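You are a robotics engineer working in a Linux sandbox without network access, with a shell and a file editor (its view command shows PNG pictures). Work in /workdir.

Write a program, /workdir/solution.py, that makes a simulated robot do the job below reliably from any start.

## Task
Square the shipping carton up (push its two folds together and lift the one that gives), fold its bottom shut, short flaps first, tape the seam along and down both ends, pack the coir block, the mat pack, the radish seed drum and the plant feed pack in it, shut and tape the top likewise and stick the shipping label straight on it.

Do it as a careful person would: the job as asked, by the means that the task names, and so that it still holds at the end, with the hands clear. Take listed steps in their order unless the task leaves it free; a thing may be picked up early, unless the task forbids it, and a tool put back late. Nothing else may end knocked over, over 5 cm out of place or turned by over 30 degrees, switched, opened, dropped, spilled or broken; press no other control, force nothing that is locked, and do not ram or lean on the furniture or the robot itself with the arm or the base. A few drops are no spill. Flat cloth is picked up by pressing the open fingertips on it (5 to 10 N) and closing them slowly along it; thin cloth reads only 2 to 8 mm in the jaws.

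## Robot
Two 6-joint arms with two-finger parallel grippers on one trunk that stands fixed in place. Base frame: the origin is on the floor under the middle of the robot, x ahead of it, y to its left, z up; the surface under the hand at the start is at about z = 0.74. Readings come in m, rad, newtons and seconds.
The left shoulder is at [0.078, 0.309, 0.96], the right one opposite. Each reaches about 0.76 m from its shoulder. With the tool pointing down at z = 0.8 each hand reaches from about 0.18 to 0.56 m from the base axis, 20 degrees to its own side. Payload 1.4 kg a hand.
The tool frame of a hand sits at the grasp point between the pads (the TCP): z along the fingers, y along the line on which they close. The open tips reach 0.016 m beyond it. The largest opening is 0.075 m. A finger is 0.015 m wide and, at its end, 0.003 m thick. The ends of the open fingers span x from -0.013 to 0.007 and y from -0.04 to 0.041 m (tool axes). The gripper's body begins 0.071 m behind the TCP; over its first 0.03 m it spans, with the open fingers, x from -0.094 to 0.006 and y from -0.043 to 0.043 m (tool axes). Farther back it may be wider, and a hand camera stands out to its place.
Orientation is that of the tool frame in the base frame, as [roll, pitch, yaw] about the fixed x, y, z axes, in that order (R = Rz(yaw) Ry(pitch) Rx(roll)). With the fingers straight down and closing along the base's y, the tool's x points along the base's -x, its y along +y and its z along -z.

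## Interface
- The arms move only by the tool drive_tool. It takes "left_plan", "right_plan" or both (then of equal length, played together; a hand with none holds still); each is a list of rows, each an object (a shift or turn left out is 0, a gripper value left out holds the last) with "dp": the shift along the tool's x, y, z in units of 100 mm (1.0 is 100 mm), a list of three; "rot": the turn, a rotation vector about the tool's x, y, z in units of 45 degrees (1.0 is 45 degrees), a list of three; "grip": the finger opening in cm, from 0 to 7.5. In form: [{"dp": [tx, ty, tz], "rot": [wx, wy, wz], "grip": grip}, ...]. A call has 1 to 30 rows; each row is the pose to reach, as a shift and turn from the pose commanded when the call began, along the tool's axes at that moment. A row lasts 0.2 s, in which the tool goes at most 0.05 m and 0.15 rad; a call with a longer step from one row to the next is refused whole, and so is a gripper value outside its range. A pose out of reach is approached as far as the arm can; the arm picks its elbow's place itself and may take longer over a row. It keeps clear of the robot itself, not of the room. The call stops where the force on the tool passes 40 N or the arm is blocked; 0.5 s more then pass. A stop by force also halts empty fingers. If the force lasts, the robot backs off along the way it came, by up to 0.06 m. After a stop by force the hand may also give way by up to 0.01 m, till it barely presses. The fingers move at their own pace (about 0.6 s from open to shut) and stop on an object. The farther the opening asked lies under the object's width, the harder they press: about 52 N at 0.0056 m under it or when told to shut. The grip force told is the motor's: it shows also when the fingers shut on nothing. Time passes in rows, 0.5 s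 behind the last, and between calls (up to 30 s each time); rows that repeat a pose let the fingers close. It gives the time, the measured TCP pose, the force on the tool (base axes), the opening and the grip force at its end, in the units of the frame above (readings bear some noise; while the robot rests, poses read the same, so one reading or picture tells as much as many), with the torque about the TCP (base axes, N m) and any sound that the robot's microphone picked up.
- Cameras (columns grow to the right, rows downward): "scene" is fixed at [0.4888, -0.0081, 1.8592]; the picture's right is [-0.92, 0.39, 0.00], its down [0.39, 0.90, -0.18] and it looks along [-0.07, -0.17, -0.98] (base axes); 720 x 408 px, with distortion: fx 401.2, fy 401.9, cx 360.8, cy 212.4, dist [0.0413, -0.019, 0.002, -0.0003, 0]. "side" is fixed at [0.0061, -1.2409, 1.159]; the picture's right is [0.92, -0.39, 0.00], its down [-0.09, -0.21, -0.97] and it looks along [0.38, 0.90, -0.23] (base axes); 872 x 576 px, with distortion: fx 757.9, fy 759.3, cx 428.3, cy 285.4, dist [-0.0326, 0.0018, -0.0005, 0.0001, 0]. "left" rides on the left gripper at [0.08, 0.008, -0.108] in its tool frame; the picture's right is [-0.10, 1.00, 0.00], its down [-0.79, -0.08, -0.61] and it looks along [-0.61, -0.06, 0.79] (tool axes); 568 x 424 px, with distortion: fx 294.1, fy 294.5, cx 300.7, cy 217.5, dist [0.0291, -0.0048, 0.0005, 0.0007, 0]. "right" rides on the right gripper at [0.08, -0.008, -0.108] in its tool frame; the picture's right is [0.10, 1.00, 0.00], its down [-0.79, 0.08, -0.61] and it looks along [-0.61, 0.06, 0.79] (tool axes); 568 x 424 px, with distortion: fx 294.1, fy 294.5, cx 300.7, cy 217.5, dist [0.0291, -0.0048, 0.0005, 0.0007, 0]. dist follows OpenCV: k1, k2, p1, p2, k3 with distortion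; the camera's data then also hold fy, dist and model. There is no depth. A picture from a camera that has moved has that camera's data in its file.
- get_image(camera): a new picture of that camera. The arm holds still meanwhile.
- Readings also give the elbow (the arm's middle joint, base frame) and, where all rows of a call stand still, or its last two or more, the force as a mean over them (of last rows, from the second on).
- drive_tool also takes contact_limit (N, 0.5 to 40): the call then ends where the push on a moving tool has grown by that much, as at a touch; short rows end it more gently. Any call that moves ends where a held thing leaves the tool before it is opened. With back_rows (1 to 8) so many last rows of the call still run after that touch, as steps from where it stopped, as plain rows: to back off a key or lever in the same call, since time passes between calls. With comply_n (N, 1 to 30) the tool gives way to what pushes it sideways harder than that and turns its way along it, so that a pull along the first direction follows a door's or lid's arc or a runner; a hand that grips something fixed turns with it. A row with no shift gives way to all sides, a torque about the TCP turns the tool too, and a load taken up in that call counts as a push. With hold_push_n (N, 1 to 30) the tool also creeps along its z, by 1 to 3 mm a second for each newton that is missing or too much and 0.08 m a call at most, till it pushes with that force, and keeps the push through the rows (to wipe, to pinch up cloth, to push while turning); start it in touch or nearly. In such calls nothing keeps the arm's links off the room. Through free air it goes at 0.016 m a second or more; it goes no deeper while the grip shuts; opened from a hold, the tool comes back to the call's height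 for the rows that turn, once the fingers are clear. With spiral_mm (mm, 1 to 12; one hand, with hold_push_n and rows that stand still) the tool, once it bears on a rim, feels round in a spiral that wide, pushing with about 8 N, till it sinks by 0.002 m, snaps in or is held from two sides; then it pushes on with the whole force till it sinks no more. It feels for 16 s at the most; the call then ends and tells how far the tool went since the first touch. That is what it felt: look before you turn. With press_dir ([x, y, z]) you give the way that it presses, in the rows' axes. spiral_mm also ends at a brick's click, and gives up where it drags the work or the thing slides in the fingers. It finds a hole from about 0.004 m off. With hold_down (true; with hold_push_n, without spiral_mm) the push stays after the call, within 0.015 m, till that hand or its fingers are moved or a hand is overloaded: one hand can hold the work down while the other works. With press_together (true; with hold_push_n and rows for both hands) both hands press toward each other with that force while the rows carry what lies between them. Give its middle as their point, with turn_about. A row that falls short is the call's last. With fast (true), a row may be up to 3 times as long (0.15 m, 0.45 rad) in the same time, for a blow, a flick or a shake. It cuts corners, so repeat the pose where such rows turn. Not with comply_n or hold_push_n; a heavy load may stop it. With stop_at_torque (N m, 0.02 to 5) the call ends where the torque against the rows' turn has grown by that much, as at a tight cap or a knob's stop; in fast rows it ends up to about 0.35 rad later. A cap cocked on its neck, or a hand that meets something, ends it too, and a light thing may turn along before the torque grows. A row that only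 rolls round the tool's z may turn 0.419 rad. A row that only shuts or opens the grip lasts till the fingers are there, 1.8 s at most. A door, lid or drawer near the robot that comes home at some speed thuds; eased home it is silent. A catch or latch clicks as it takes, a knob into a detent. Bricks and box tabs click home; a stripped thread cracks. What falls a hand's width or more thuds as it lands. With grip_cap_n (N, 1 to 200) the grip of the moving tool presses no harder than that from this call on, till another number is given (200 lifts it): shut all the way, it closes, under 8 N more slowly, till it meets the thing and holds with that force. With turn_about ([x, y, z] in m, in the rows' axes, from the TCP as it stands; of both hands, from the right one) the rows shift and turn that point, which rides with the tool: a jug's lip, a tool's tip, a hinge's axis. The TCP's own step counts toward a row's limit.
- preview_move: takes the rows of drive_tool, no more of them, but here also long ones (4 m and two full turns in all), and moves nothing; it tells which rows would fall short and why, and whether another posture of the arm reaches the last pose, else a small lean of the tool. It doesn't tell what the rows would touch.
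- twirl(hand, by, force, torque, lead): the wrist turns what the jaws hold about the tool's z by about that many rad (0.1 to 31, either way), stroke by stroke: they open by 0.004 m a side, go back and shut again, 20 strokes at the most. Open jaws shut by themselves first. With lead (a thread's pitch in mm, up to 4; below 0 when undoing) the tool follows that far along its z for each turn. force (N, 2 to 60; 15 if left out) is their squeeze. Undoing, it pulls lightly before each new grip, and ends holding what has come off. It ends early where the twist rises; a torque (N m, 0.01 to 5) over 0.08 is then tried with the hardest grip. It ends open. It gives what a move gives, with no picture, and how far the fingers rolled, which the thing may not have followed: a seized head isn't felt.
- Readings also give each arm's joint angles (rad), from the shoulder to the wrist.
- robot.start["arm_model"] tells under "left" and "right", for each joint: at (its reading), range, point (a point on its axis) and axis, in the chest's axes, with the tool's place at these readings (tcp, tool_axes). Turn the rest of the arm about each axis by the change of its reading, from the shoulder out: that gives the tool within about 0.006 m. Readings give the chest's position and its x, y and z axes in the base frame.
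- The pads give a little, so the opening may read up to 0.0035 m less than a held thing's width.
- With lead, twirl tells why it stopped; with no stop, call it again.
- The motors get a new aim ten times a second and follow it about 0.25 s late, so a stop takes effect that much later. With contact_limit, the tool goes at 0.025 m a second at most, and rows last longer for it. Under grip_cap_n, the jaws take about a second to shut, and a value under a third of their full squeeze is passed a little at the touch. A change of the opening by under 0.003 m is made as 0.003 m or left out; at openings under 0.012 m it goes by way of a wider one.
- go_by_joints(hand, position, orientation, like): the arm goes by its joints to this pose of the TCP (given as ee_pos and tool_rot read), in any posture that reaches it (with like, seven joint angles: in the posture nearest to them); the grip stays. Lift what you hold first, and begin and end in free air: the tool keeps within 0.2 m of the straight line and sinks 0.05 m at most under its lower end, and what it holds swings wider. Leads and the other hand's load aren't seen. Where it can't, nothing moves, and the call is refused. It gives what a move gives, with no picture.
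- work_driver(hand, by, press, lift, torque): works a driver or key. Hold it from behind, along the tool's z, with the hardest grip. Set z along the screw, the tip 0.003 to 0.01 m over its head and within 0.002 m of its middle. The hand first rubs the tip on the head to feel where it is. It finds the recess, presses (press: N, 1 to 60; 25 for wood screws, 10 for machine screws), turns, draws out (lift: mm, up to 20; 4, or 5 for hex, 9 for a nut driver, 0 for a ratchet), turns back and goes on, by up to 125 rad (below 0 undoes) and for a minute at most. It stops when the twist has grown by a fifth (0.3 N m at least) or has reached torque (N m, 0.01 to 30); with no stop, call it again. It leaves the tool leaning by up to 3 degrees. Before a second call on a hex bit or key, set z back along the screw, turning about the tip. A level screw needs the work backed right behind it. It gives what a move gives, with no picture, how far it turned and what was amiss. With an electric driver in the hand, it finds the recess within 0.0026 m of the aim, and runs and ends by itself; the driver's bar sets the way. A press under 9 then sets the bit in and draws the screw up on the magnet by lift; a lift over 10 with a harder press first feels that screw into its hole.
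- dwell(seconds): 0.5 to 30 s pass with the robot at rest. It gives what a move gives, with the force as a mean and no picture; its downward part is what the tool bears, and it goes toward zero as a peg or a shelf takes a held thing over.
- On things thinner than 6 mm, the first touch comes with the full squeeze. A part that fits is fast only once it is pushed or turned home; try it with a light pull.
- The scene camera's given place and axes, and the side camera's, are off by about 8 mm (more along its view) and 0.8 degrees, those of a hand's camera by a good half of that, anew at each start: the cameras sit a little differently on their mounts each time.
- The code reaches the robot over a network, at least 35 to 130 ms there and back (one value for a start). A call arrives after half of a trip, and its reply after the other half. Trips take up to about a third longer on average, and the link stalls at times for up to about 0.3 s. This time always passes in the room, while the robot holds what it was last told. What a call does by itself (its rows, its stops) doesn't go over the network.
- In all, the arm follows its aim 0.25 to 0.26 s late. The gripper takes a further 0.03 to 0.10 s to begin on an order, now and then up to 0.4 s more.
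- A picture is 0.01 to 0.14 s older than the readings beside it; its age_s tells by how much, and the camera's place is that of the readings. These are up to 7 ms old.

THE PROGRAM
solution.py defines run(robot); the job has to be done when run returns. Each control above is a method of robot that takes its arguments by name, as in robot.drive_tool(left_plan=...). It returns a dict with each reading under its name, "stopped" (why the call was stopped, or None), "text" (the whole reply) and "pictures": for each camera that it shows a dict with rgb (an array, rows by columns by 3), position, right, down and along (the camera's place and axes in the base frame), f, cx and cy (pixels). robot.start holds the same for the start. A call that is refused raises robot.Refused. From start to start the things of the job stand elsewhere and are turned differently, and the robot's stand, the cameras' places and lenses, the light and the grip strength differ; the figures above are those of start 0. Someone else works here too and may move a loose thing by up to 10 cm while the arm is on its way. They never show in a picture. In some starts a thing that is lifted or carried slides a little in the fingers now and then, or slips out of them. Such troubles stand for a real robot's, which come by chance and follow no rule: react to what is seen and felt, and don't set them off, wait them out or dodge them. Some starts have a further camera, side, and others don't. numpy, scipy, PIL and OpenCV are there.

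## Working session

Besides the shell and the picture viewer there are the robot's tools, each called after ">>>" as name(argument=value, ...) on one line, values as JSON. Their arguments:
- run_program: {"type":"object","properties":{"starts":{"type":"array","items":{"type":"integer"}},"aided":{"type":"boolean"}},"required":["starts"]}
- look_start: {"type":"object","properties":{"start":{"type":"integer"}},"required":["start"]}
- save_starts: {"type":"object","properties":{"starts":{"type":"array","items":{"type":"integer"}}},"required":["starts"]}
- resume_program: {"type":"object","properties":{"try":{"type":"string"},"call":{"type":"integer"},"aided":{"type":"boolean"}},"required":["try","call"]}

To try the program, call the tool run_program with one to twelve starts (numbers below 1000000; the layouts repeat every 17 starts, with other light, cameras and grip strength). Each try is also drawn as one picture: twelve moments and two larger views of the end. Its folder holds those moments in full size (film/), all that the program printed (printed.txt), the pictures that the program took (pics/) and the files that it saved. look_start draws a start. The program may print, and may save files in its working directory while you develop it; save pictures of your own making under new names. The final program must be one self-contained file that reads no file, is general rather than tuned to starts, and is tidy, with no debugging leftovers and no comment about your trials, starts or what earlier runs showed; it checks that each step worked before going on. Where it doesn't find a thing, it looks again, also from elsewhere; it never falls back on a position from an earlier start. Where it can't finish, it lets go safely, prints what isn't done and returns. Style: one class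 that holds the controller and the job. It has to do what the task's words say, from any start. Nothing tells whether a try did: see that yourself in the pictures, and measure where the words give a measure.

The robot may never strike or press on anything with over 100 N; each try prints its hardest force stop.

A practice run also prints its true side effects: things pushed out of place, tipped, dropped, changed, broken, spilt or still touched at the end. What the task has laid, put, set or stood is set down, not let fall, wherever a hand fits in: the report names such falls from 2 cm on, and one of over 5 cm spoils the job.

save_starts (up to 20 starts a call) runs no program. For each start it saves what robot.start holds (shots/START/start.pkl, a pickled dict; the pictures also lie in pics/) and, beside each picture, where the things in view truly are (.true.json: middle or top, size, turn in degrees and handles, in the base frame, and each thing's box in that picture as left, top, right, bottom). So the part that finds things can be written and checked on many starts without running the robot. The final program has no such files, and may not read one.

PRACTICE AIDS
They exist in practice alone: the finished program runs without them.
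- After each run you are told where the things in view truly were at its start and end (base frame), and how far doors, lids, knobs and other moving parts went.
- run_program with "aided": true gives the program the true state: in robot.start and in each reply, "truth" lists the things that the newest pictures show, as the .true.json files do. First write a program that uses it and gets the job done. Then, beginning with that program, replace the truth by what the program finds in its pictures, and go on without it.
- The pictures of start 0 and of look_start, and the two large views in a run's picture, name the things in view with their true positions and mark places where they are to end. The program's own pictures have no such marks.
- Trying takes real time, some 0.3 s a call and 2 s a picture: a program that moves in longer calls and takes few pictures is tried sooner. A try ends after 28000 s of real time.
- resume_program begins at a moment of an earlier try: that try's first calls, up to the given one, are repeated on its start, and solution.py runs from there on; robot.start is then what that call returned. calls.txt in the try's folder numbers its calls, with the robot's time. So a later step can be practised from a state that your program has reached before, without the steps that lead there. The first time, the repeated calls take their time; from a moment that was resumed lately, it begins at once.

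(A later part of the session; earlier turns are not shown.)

```bash
cd /workdir; python3 - <<'E'
from ed import *
sub("return found if found.score > 0.5 else None","return found if found.score > 0.68 else None")
sub("""        if len(self.taped) == 2:
            self.label""","""        if self.tries["sticking the label on"]:
            self.label""")
E
./S 081_start6 | head -60; ./Q 081_start6 ">> moving the coir" | head -60; cat src/75_goods.py
```

```text
   calibrated 0.838
   =79
   work [0.425, 0.0] -22 0.755 0.156 0.015 0.009 {'c': (0.015, 88, '425,0,873'), 'r': 'r tumble:1443', 'a': 'lr fold_pair:1485'}
   squaring [0.46, -0.16, 0.752] -80.0 0.358 0.182 0.202 0.015 0.087 {'r': 'l carry_carton:1407', 'g': 'lr bend:1330', 'a': 'r lay_out:1287', 'c': (0.015, 85, '425,0,873'
>> moving the radish seed drum aside
   confirm radi 0.97/1.0 err 1,1,-1 -0
   carton 0.84/383 at 501,-109,753 y-81 w2 0,0,0,0 0,0,0,0 err -1,1,0 max 1
   =100
   squaring [0.46, -0.16, 0.753] -80.0 0.35 0.178 0.202 0.015 0.087 {'r': 'l carry_carton:1407', 'g': 'lr bend:1330', 'a': 'r lay_out:1287', 'c': (0.015, 85, '425,0,873')
>> moving the mat pack aside
   confirm mat  0.98/1.0 err 1,3,-1 1
   carton 0.83/383 at 501,-108,754 y-82 w2 0,0,0,0 0,0,0,0 err -1,2,1 max 2
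   =121
   squaring [0.46, -0.16, 0.754] -80.0 0.358 0.182 0.202 0.015 0.087 {'r': 'l carry_carton:1407', 'g': 'lr bend:1330', 'a': 'r lay_out:1287', 'c': (0.015, 85, '425,0,873'
>> moving the plant feed pack aside
   confirm plan 1.00/1.0 err -3,9,-1 1
   carton 0.84/381 at 501,-109,753 y-81 w2 0,0,0,0 0,0,0,0 err -1,1,0 max 1
   =142
   squaring [0.46, -0.16, 0.753] -80.0 0.351 0.179 0.202 0.015 0.087 {'r': 'l carry_carton:1407', 'g': 'lr bend:1330', 'a': 'r lay_out:1287', 'c': (0.015, 85, '425,0,873'
>> moving the coir block aside
   confirm coir 0.94/1.0 err -4,-17,-1 -2
   carton 0.87/380 at 501,-110,754 y-82 w2 0,0,0,0 0,0,0,0 err 0,0,0 max 1
   =155
   squaring [0.46, -0.16, 0.754] -80.0 0.351 0.179 0.202 0.015 0.087 {'r': 'l carry_carton:1407', 'g': 'lr bend:1330', 'a': 'lr lay_out:1289', 'c': (0.015, 85, '425,0,873
>> moving the coir block aside
   confirm coir 0.75/1.0 NO err 13,-14,-1 -19
TROUBLE the coir block is not where it was relocate:1860 pick:1781 confirm:1268
   carton 0.89/405 at 500,-107,752 y-81 w2 0,0,0,0 0,0,0,0 err -1,3,-1 max 3
   =181
   squaring [0.46, -0.16, 0.752] -80.0 0.356 0.181 0.202 0.015 0.087 {'r': 'l carry_carton:1407', 'g': 'lr bend:1330', 'a': 'r lay_out:1287', 'c': (0.015, 85, '425,0,873'
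>> moving the coir block aside
   confirm coir 0.86/1.0 err 1,-24,-1 -4
   carton 0.89/406 at 500,-107,753 y-81 w2 0,0,0,0 0,0,0,0 err -1,3,0 max 3
   =194
   squaring [0.46, -0.16, 0.753] -80.0 0.355 0.181 0.202 0.015 0.087 {'r': 'l carry_carton:1407', 'g': 'lr bend:1330', 'a': 'lr lay_out:1289', 'c': (0.015, 85, '425,0,873
>> moving the coir block aside
   confirm coir 0.44/1.0 NO err -20,15,-1 -35
TROUBLE the coir block is not in the fingers relocate:1860 pick:1783 grasp:1774
   carton 0.88/402 at 500,-107,753 y-81 w2 0,0,0,0 0,0,0,0 err -2,3,-1 max 3
   =217
   squaring [0.46, -0.16, 0.753] -80.0 0.357 0.181 0.202 0.015 0.087 {'r': 'l carry_carton:1407', 'g': 'lr bend:1330', 'a': 'r lay_out:1287', 'c': (0.015, 85, '425,0,873'
>> moving the coir block aside
   confirm coir 0.48/1.0 NO err -24,11,-1 -57
TROUBLE the coir block is not where it was relocate:1860 pick:1781 confirm:1268
   carton 0.88/388 at 500,-107,753 y-81 w2 0,0,0,0 0,0,0,0 err -1,2,0 max 3
   =243
   squaring [0.46, -0.16, 0.753] -80.0 0.357 0.181 0.202 0.015 0.087 {'r': 'l carry_carton:1407', 'g': 'lr bend:1330', 'a': 'r lay_out:1287', 'c': (0.015, 85, '425,0,873'
>> moving the coir block aside
TROUBLE no pose of the right hand reaches there relocate:1857 cheapest:302 cheapest:296 plan:1847 pinch:1765 rate:865
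   carton 0.87/377 at 501,-108,753 y-81 w2 0,0,0,0 0,0,0,0 err -1,2,0 max 3
   =259
   squaring [0.46, -0.16, 0.753] -80.0 0.356 0.181 0.202 0.015 0.087 {'r': 'l carry_carton:1407', 'g': 'lr bend:1330', 'a': 'lr lay_out:1289', 'c': (0.015, 85, '425,0,873
>> moving the coir block aside
TROUBLE no pose of the right hand reaches there relocate:1857 cheapest:302 cheapest:296 plan:1847 pinch:1765 rate:865
   carton 0.89/383 at 501,-110,753 y-81 w2 0,0,0,0 0,0,0,0 err -1,0,0 max 1
   =275
   squaring [0.46, -0.16, 0.753] -80.0 0.348 0.177 0.202 0.015 0.087 {'r': 'l carry_carton:1407', 'g': 'lr bend:1330', 'a': 'lr lay_out:1289', 'c': (0.015, 85, '425,0,873
EXC moving the coir block aside does not work work_on:2151
real 659 cpu 118 clock 536.1
>> moving the coir block aside
   swing [68] [50] .203 .021 .71 [.006,.025,.03] [.32,.947,-.0]
143 L 720,146,831 e-2,-1,-3 r0 F-11,4,3 g74
   confirm coir .94/1.0 err -4,-17,-1 -2
NEAR swing:1830 {'l:coir': -12}
147 L 724,223,824 e-2,1,-11 r1 F12,-2,-4 g74
148 L 425,28,912 e0,1,-6 r1 F0,0,-4 g0
149 R 440,-248,895 e0,0,-1 r0 F-9,3,0 g0
   carton .87/380 at 501,-110,754 y-82 w2 0,0,0,0 0,0,0,0 err 0,0,0 max 1
== 155 moving the coir block aside

    # ------------------------------------------------------------ picking and placing

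    def raised(self, hand, way, height):
        """The pose so much higher, with the fingers pointing outward as far as the arm needs to get there."""
        p = way.p + height * Z
        R = rot(unit(np.cross(p - arm_foot(hand), Z)), np.arange(0, 60, 3)) @ way.R
        return way._replace(p=p, R=R[np.argmax(true_inverse(p, R, hand, self.arms[hand].error)[1] > 0.15)])

    def pinch(self, hand, name, offset=0.0, best_tilt=0, leeway=40):
        """The best pose to pinch one of the goods near its top; hold is the pose once the pads have squared it."""
        good, size = self.things[name], self.things[name].size
        yaw, tilt, skew, sway, short = grid(range(0, 360, 15 if is_round(good) else 90 if size[0] - size[1] < 0.004 else 180), range(-20, 71, 5),
                                            (0,) if is_round(good) else range(-30, 31, 10), range(-16, 17, 8), (0,) if offset else (0, 0.14, 0.28))
        yaw = yaw + heading(good.R[:, 0])
        tip = good.p + rot(Z, yaw)[..., 0] * (tilt / 7000 - offset - short * size[0])[:, None] + (size[2] - 0.009 - np.abs(sway) / 3000)[:, None] * Z
        R = rot(Z, yaw + skew) @ rot(X, sway) @ leaning(0, tilt, 0)
        cost = ((tilt - best_tilt) ** 2 + (2.5 * skew) ** 2 + (5 * sway) ** 2) / leeway ** 2 + (short / 0.18) ** 2
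        best = self.rate(hand, (tip - R @ TIP)[:, None], R[:, None], 0.075, cost, ("table",), (name, "arm"), ample=0.015, spare=0.2)[0]
        k = best.index
        return changed(best, hand=hand, hold=by_tip(tip[k], leaning(yaw[k], tilt[k], yaw[k])))

    def grasp(self, hand, name, hold, width, force=200):
        """Shuts the fingers on a thing; hold is the pose that the tool then has in the thing's axes."""
        self.settle(hand)
        self.set_grip(hand, 0, force)
        if abs(self.gap(hand) - width) > 0.008:
            raise Trouble(f"the {name} is not in the fingers")
        self.arms[hand].load = Record(thing=self.things.pop(name), width=width, p=hold.p, R=hold.R)

    def pick(self, name, pinch):
        good, size, hand, way, hold = self.things[name], self.things[name].size, pinch.hand, pinch.ways[0], pinch.hold
        hold = Way((hold.p - good.p) @ good.R, good.R.T @ hold.R)
        self.travel(**{hand: self.raised(hand, Way(way.p - 0.045 * way.R[:, 2], way.R, 0.075), 0.015)})
        way = way._replace(p=way.p + self.confirm(name, hand).p - good.p)
        self.move(0.06, **{hand: way})
        self.grasp(hand, name, hold, size[1], 12)
        balls = np.linspace(-0.5, 0.5, 3)[:, None] * (size[0] - size[1]) * X + size[2] / 2 * Z
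        self.arms[hand].held = np.c_[(balls - hold.p) @ hold.R, [0.6 * size[1]] * 3]
        self.move(0.08, **{hand: self.raised(hand, way, 0.06)})

    def release(self, hand, place, wider):
        arm = self.arms[hand]
        self.set_grip(hand, min(arm.load.width + wider, 0.075))
        self.unload(hand)
        self.things[place.kind] = place

    def unload(self, hand):
        arm = self.arms[hand]
        arm.load, arm.held, arm.weight, arm.contact = None, np.zeros((0, 4)), 0.0, TIP

    def put_down(self, hand, place):
        arm = self.arms[hand]
        way = Way(place.p + place.R @ arm.load.p, place.R @ arm.load.R)
        self.travel(**{hand: self.raised(hand, way, 0.05)})
        self.move(0.05, **{hand: way})
        arm.weight = 0.0
        self.move(**{hand: way._replace(push=-2 * Z)})
        self.release(hand, place, 0.03)
        self.move(**{hand: self.raised(hand, way, 0.06)})

    def in_the_way(self):
        """The goods that lie where the work will be, the worst first, or far off behind it."""
        goods = [self.things[name] for name in GOODS if name in self.things]
        gaps = {good.kind: self.zone_gap(lattice(solid(good)[0], 3)).min() for good in goods}
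        far = [good.kind for good in goods if norm((good.p - arm_foot(self.nearer_hand(good.p)))[:2]) > 0.6]
        return sorted((name for name in gaps if name in far or gaps[name] < 0.012 - 0.012 * self.tries[f"moving the {name} aside"]), key=gaps.get)

    def swing(self, name, hand, outward):
        """Leads one end of an oblong that lies far off and crosswise round toward the hand, by the pad of one finger."""
        good = self.things[name]
        along = good.R[:, 0] * np.sign(good.R[:, 0] @ outward)
        sense = np.sign(np.cross(along, outward)[2])
        first = good.p - good.size[0] / 2 * along - 0.008 * outward + (good.size[2] - 0.008) * Z
        arc = first + np.cumsum(0.018 * rot(Z, sense * vec(-42, -30, -17, -3)) @ along, 0)
        pads = np.vstack([first - 0.012 * along + 0.035 * (Z - outward), first - 0.012 * along, first, arc, arc[-1] + 0.035 * (Z - outward)])
        tilt, roll = (a[:, None] for a in grid(range(20, 71, 3), range(20, 51, 10)))
        R = leaning(heading(pads - arm_foot(hand)), tilt, heading(pads - arm_foot(hand)) + sense * roll)
        best = self.rate(hand, pads - R @ (TIP + 0.0375 * sense * Y), R, 0.075, roll[:, 0] / 50, ("table",), (name, "arm"), ample=0.015, spare=0.2)[0]
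        log('   swing', tilt[best.index], roll[best.index], best.room, best.gap, best.ways[2].R[2, 1] * -sense, best.ways[2].p - first, along)
        self.make_way(OTHER[hand], best.balls)
        self.travel(**{hand: best.ways[0]._replace(grip=0.075)})
        shift = self.confirm(name, hand).p - good.p
        self.move(0.04, **{hand: [way._replace(p=way.p + shift) for way in best.ways[1:]]})
        self.note(name, changed(good, p=good.p + 0.04 * along, R=rot(Z, 50 * sense) @ good.R))

    def relocate(self, name, taker=None):
        """Sets one of the goods down at a free spot, handy for the hand that is to take it next."""
        good = self.things[name]
        size, near = good.size, self.nearer_hand(good.p)
        outward = (good.p - arm_foot(near)) * (1, 1, 0)
        if size[0] > 0.07 and norm(outward) > 0.68 - 0.015 * self.tries[f"moving the {name} aside"] and abs(unit(outward) @ good.R[:, 0]) < cos(50):
            return self.swing(name, near, unit(outward))
        x, y = grid(np.arange(0.2, 0.8, 0.025), np.arange(-0.8, 0.81, 0.025))
        spots = np.c_[x, y, 0 * x + self.table_z]
        around = spots[:, None] + np.vstack([circle(norm(size[:2]) / 2, height)[::3] for height in (0.005, size[2])])
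        gap = np.min([self.free_room(around, (name,)).min(1)] + [norm(spots - self.things[other].p) - 0.085
                                                                 for other in GOODS if other in self.things and other != name], 0)

        def plan(hand):
            pinch, away = self.pinch(hand, name), (spots - arm_foot(taker or hand))[:, :2]
            cost = 6 * np.maximum(1 - gap / 0.04, 0) ** 2 + ((norm(away) - 0.36) / 0.12) ** 2 + 2 * norm(spots - good.p)
            cost += (np.maximum(-SIDE[hand] * y, 0) / 0.1) ** 2
            k, turn = grid(np.argsort(cost + 50 * np.maximum(norm(spots - arm_foot(hand)) - 0.65, 0))[:60], range(-60, 61, 15))
            turns = rot(Z, heading(away[k]) - heading(-pinch.hold.R[:, 0]) + turn)
            p, R = (spots[k] + turns @ (pinch.hold.p - good.p))[:, None] + vec(ZERO, 0.05 * Z), turns[:, None] @ ([pinch.hold.R] * 2)
            put = self.rate(hand, p, R, 0.075, cost[k] + (turn / 70) ** 2, ("table",), (name, "arm"), ample=0.02)[0]
            return Record(cost=pinch.cost + put.cost, pinch=pinch, balls=np.vstack([pinch.balls, put.balls]),
                          place=changed(good, p=spots[k[put.index]], R=turns[put.index] @ good.R))

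        best = cheapest(plan, SIDE)
        log('   relocate', best.pinch.hand, best.place.p, best.cost, best.pinch.cost, best.pinch.gap)
        self.make_way(OTHER[best.pinch.hand], best.balls)
        self.pick(name, best.pinch)
        self.put_down(best.pinch.hand, best.place)

    def slot_pose(self, hand, name, slot):
        """How the hand gets lowest over a place in the carton, whose opening is hardly larger than it."""
        lid, size = self.lid(), self.things[name].size
        oblong = size[0] > 0.07
        yaw, skew, tilt, sway, offset, fall = grid((90, 270) if oblong else range(0, 360, 90), (0,) if oblong else range(-40, 41, 20),
                                                   range(-15, 16, 5), range(-12, 13, 4), (0.015, 0.028) if oblong else (0,), (0.006, 0.013, 0.02, 0.03))
        R = lid.R @ leaning(yaw + skew, tilt, yaw + skew) @ rot(X, sway)
        p = slot + (2 * CARD + fall + size[2] / 2)[:, None] * Z + apply(R, offset[:, None] * X + (0.009 - size[2] / 2) * Z - TIP)
        best = self.rate(hand, p[:, None] + vec(0, 0.02, 0.04, 0.065)[:, None] * Z, np.repeat(R[:, None], 4, 1), size[1] + 0.004,
                         (fall / 0.015) ** 2 + (sway / 20) ** 2 + (tilt / 20) ** 2 + (skew / 60) ** 2, ignore=(name, "arm"), ample=0.01, spare=0.12)[0]
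        log('   slot', [a[best.index].item() for a in (yaw, skew, tilt, sway, offset, fall)])
        return changed(best, tilt=tilt[best.index], offset=offset[best.index])

    def pack(self, name):
        """Sets one of the goods in its place in the carton or, if it lies awkwardly for that, somewhere handier first."""
        good, lid = self.things[name], self.lid()
        slot = vec(*lid.at(*SLOTS[name], 0)[:2], self.table_z)

        def plan(hand):
            put = self.slot_pose(hand, name, slot)
            with suppress(Trouble):
                pinch = self.pinch(hand, name, put.offset, put.tilt, 12)
                if pinch.cost < 3 + 2 * self.tries[f"packing the {name}"]:
                    return Record(cost=put.cost + pinch.cost, hand=hand, put=put, pinch=pinch)
            return Record(cost=put.cost + 10 + 10 * norm(good.p - arm_foot(hand)), hand=hand, pinch=None)

        best = cheapest(plan, SIDE)
        log('   pack', best.hand, best.cost, best.pinch and (round(best.put.cost, 1), round(best.put.gap, 3), round(best.put.room, 2), round(best.pinch.gap, 3)))
        if not best.pinch:
            return self.relocate(name, best.hand)
        hand, (low, *_, high) = best.hand, best.put.ways
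        entry = self.raised(hand, low, HEIGHT + FLAP)
        self.stow(OTHER[hand], outward=20)
        self.pick(name, best.pinch)
        self.travel(**{hand: entry})
        self.confirm("carton", hand)
        self.move(0.08, **{hand: high})
        self.settle(hand)
        self.move(0.04, **{hand: low})
        self.release(hand, changed(good, p=slot + 2 * CARD * Z, R=lid.R @ rot(Z, 90)), 0.01)
        self.packed[name] = self.things.pop(name)
        self.move(0.08, **{hand: [high, entry]})
```

View /workdir/runs/081_start4/film.png

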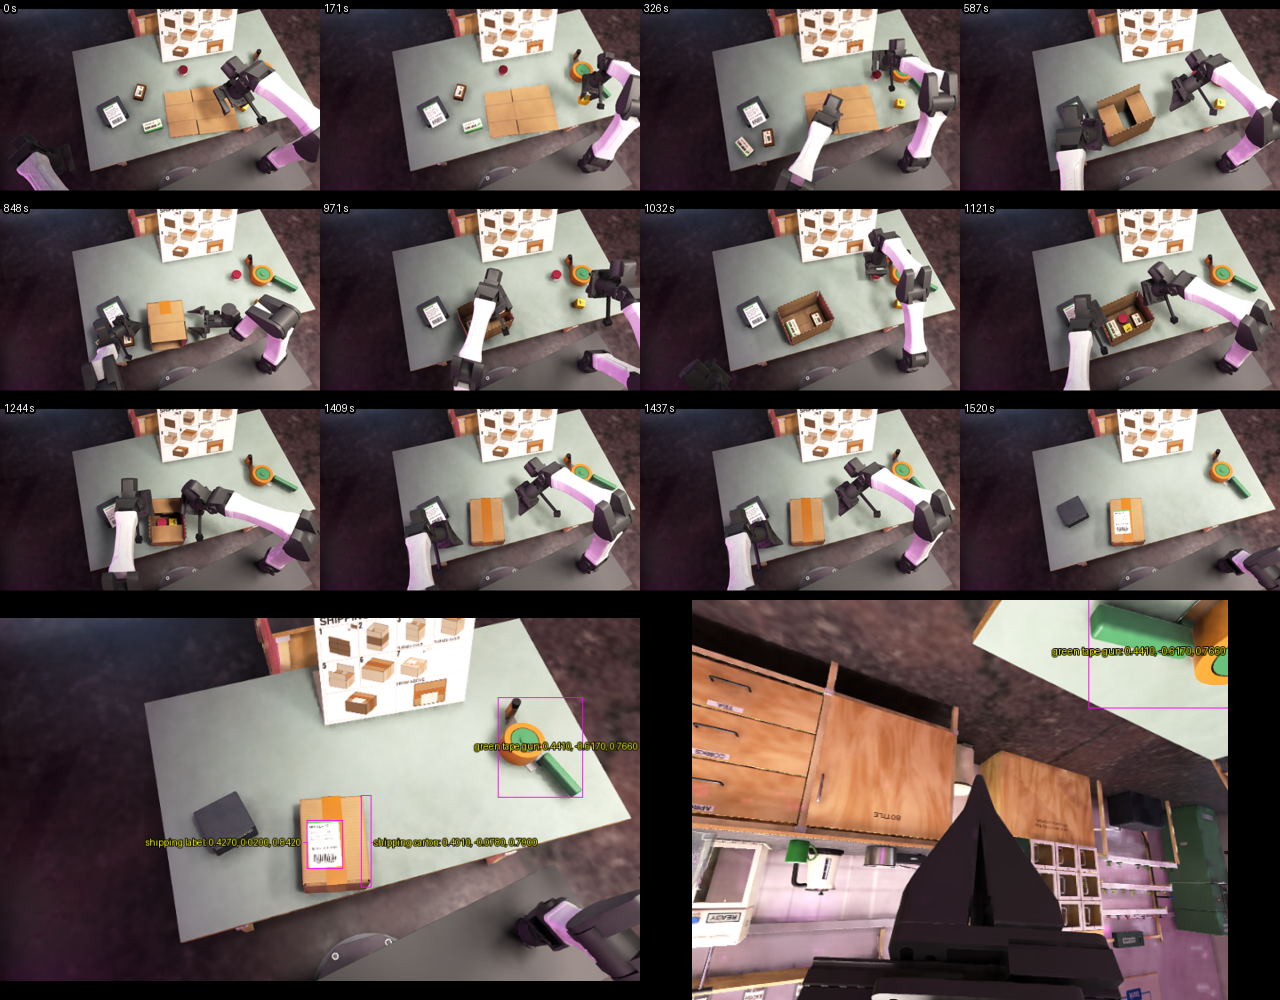

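```bash
cd /workdir; ls runs/081_start6/view* | xargs -n1 basename | tr '\n' ' '; cat > b.py <<'E'
from off import *
ims=[]
for f in views('081_start6','left'):
    n=int(f.split('view')[1][:4])
    if 143<n<222:
        s,v=load(f); t=s.T['coir block']; g=s.things.get('coir block')
        if norm(v.p-t['centre'])>.3: continue
        print(n,t['centre'],t['yaw'],t['n'],g.p,heading(g.R[:,0]).round())
        im=v.rgb.copy(); tt=true_thing(s.T,'coir block')
        dots(im,project(v,tt.p+rim(.085,.052,.032)@tt.R.T),(0,255,0),2); dots(im,project(v,g.p+rim(.085,.052,.032)@g.R.T),(255,0,0),2)
        ims.append(text(im,n))
mont(ims[:6],3,430)
E
python3 b.py
```

```text
view0000_scene.pk view0003_scene.pk view0007_left.pk view0010_left.pk view0013_left.pk view0016_left.pk view0019_left.pk view0022_left.pk view0025_left.pk view0028_left.pk view0031_left.pk view0034_left.pk view0037_left.pk view0040_left.pk view0044_right.pk view0047_right.pk view0050_right.pk view0053_right.pk view0056_right.pk view0059_right.pk view0062_right.pk view0065_right.pk view0068_right.pk view0071_right.pk view0074_right.pk view0077_right.pk view0082_right.pk view0083_scene.pk view0096_left.pk view0098_right.pk view0099_scene.pk view0103_left.pk view0104_scene.pk view0117_left.pk view0119_right.pk view0120_scene.pk view0124_right.pk view0125_scene.pk view0138_left.pk view0140_right.pk view0141_scene.pk view0145_left.pk view0146_scene.pk view0151_left.pk view0153_right.pk view0154_scene.pk view0158_left.pk view0159_scene.pk view0171_left.pk view0173_right.pk view0174_scene.pk view0177_scene.pk view0180_left.pk view0184_left.pk view0185_scene.pk view0190_left.pk view0192_right.pk view0193_scene.pk view0197_left.pk view0198_scene.pk view0213_left.pk view0215_right.pk view0216_scene.pk view0220_left.pk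 view0221_scene.pk view0233_left.pk view0235_right.pk view0236_scene.pk view0239_scene.pk view0242_left.pk view0255_left.pk view0257_right.pk view0258_scene.pk view0271_left.pk view0273_right.pk view0274_scene.pk 145 [0.769, 0.169, 0.763] 71.0 145 [0.775 0.166 0.746] -109.0
158 [0.789, 0.217, 0.763] 55.0 158 [0.788 0.204 0.746] -159.0
184 [0.789, 0.217, 0.763] 55.0 184 [0.795 0.213 0.746] 53.0
197 [0.821, 0.271, 0.763] 46.0 197 [0.819 0.245 0.746] 3.0
220 [0.821, 0.271, 0.763] 46.0 220 [0.819 0.245 0.746] 3.0
```

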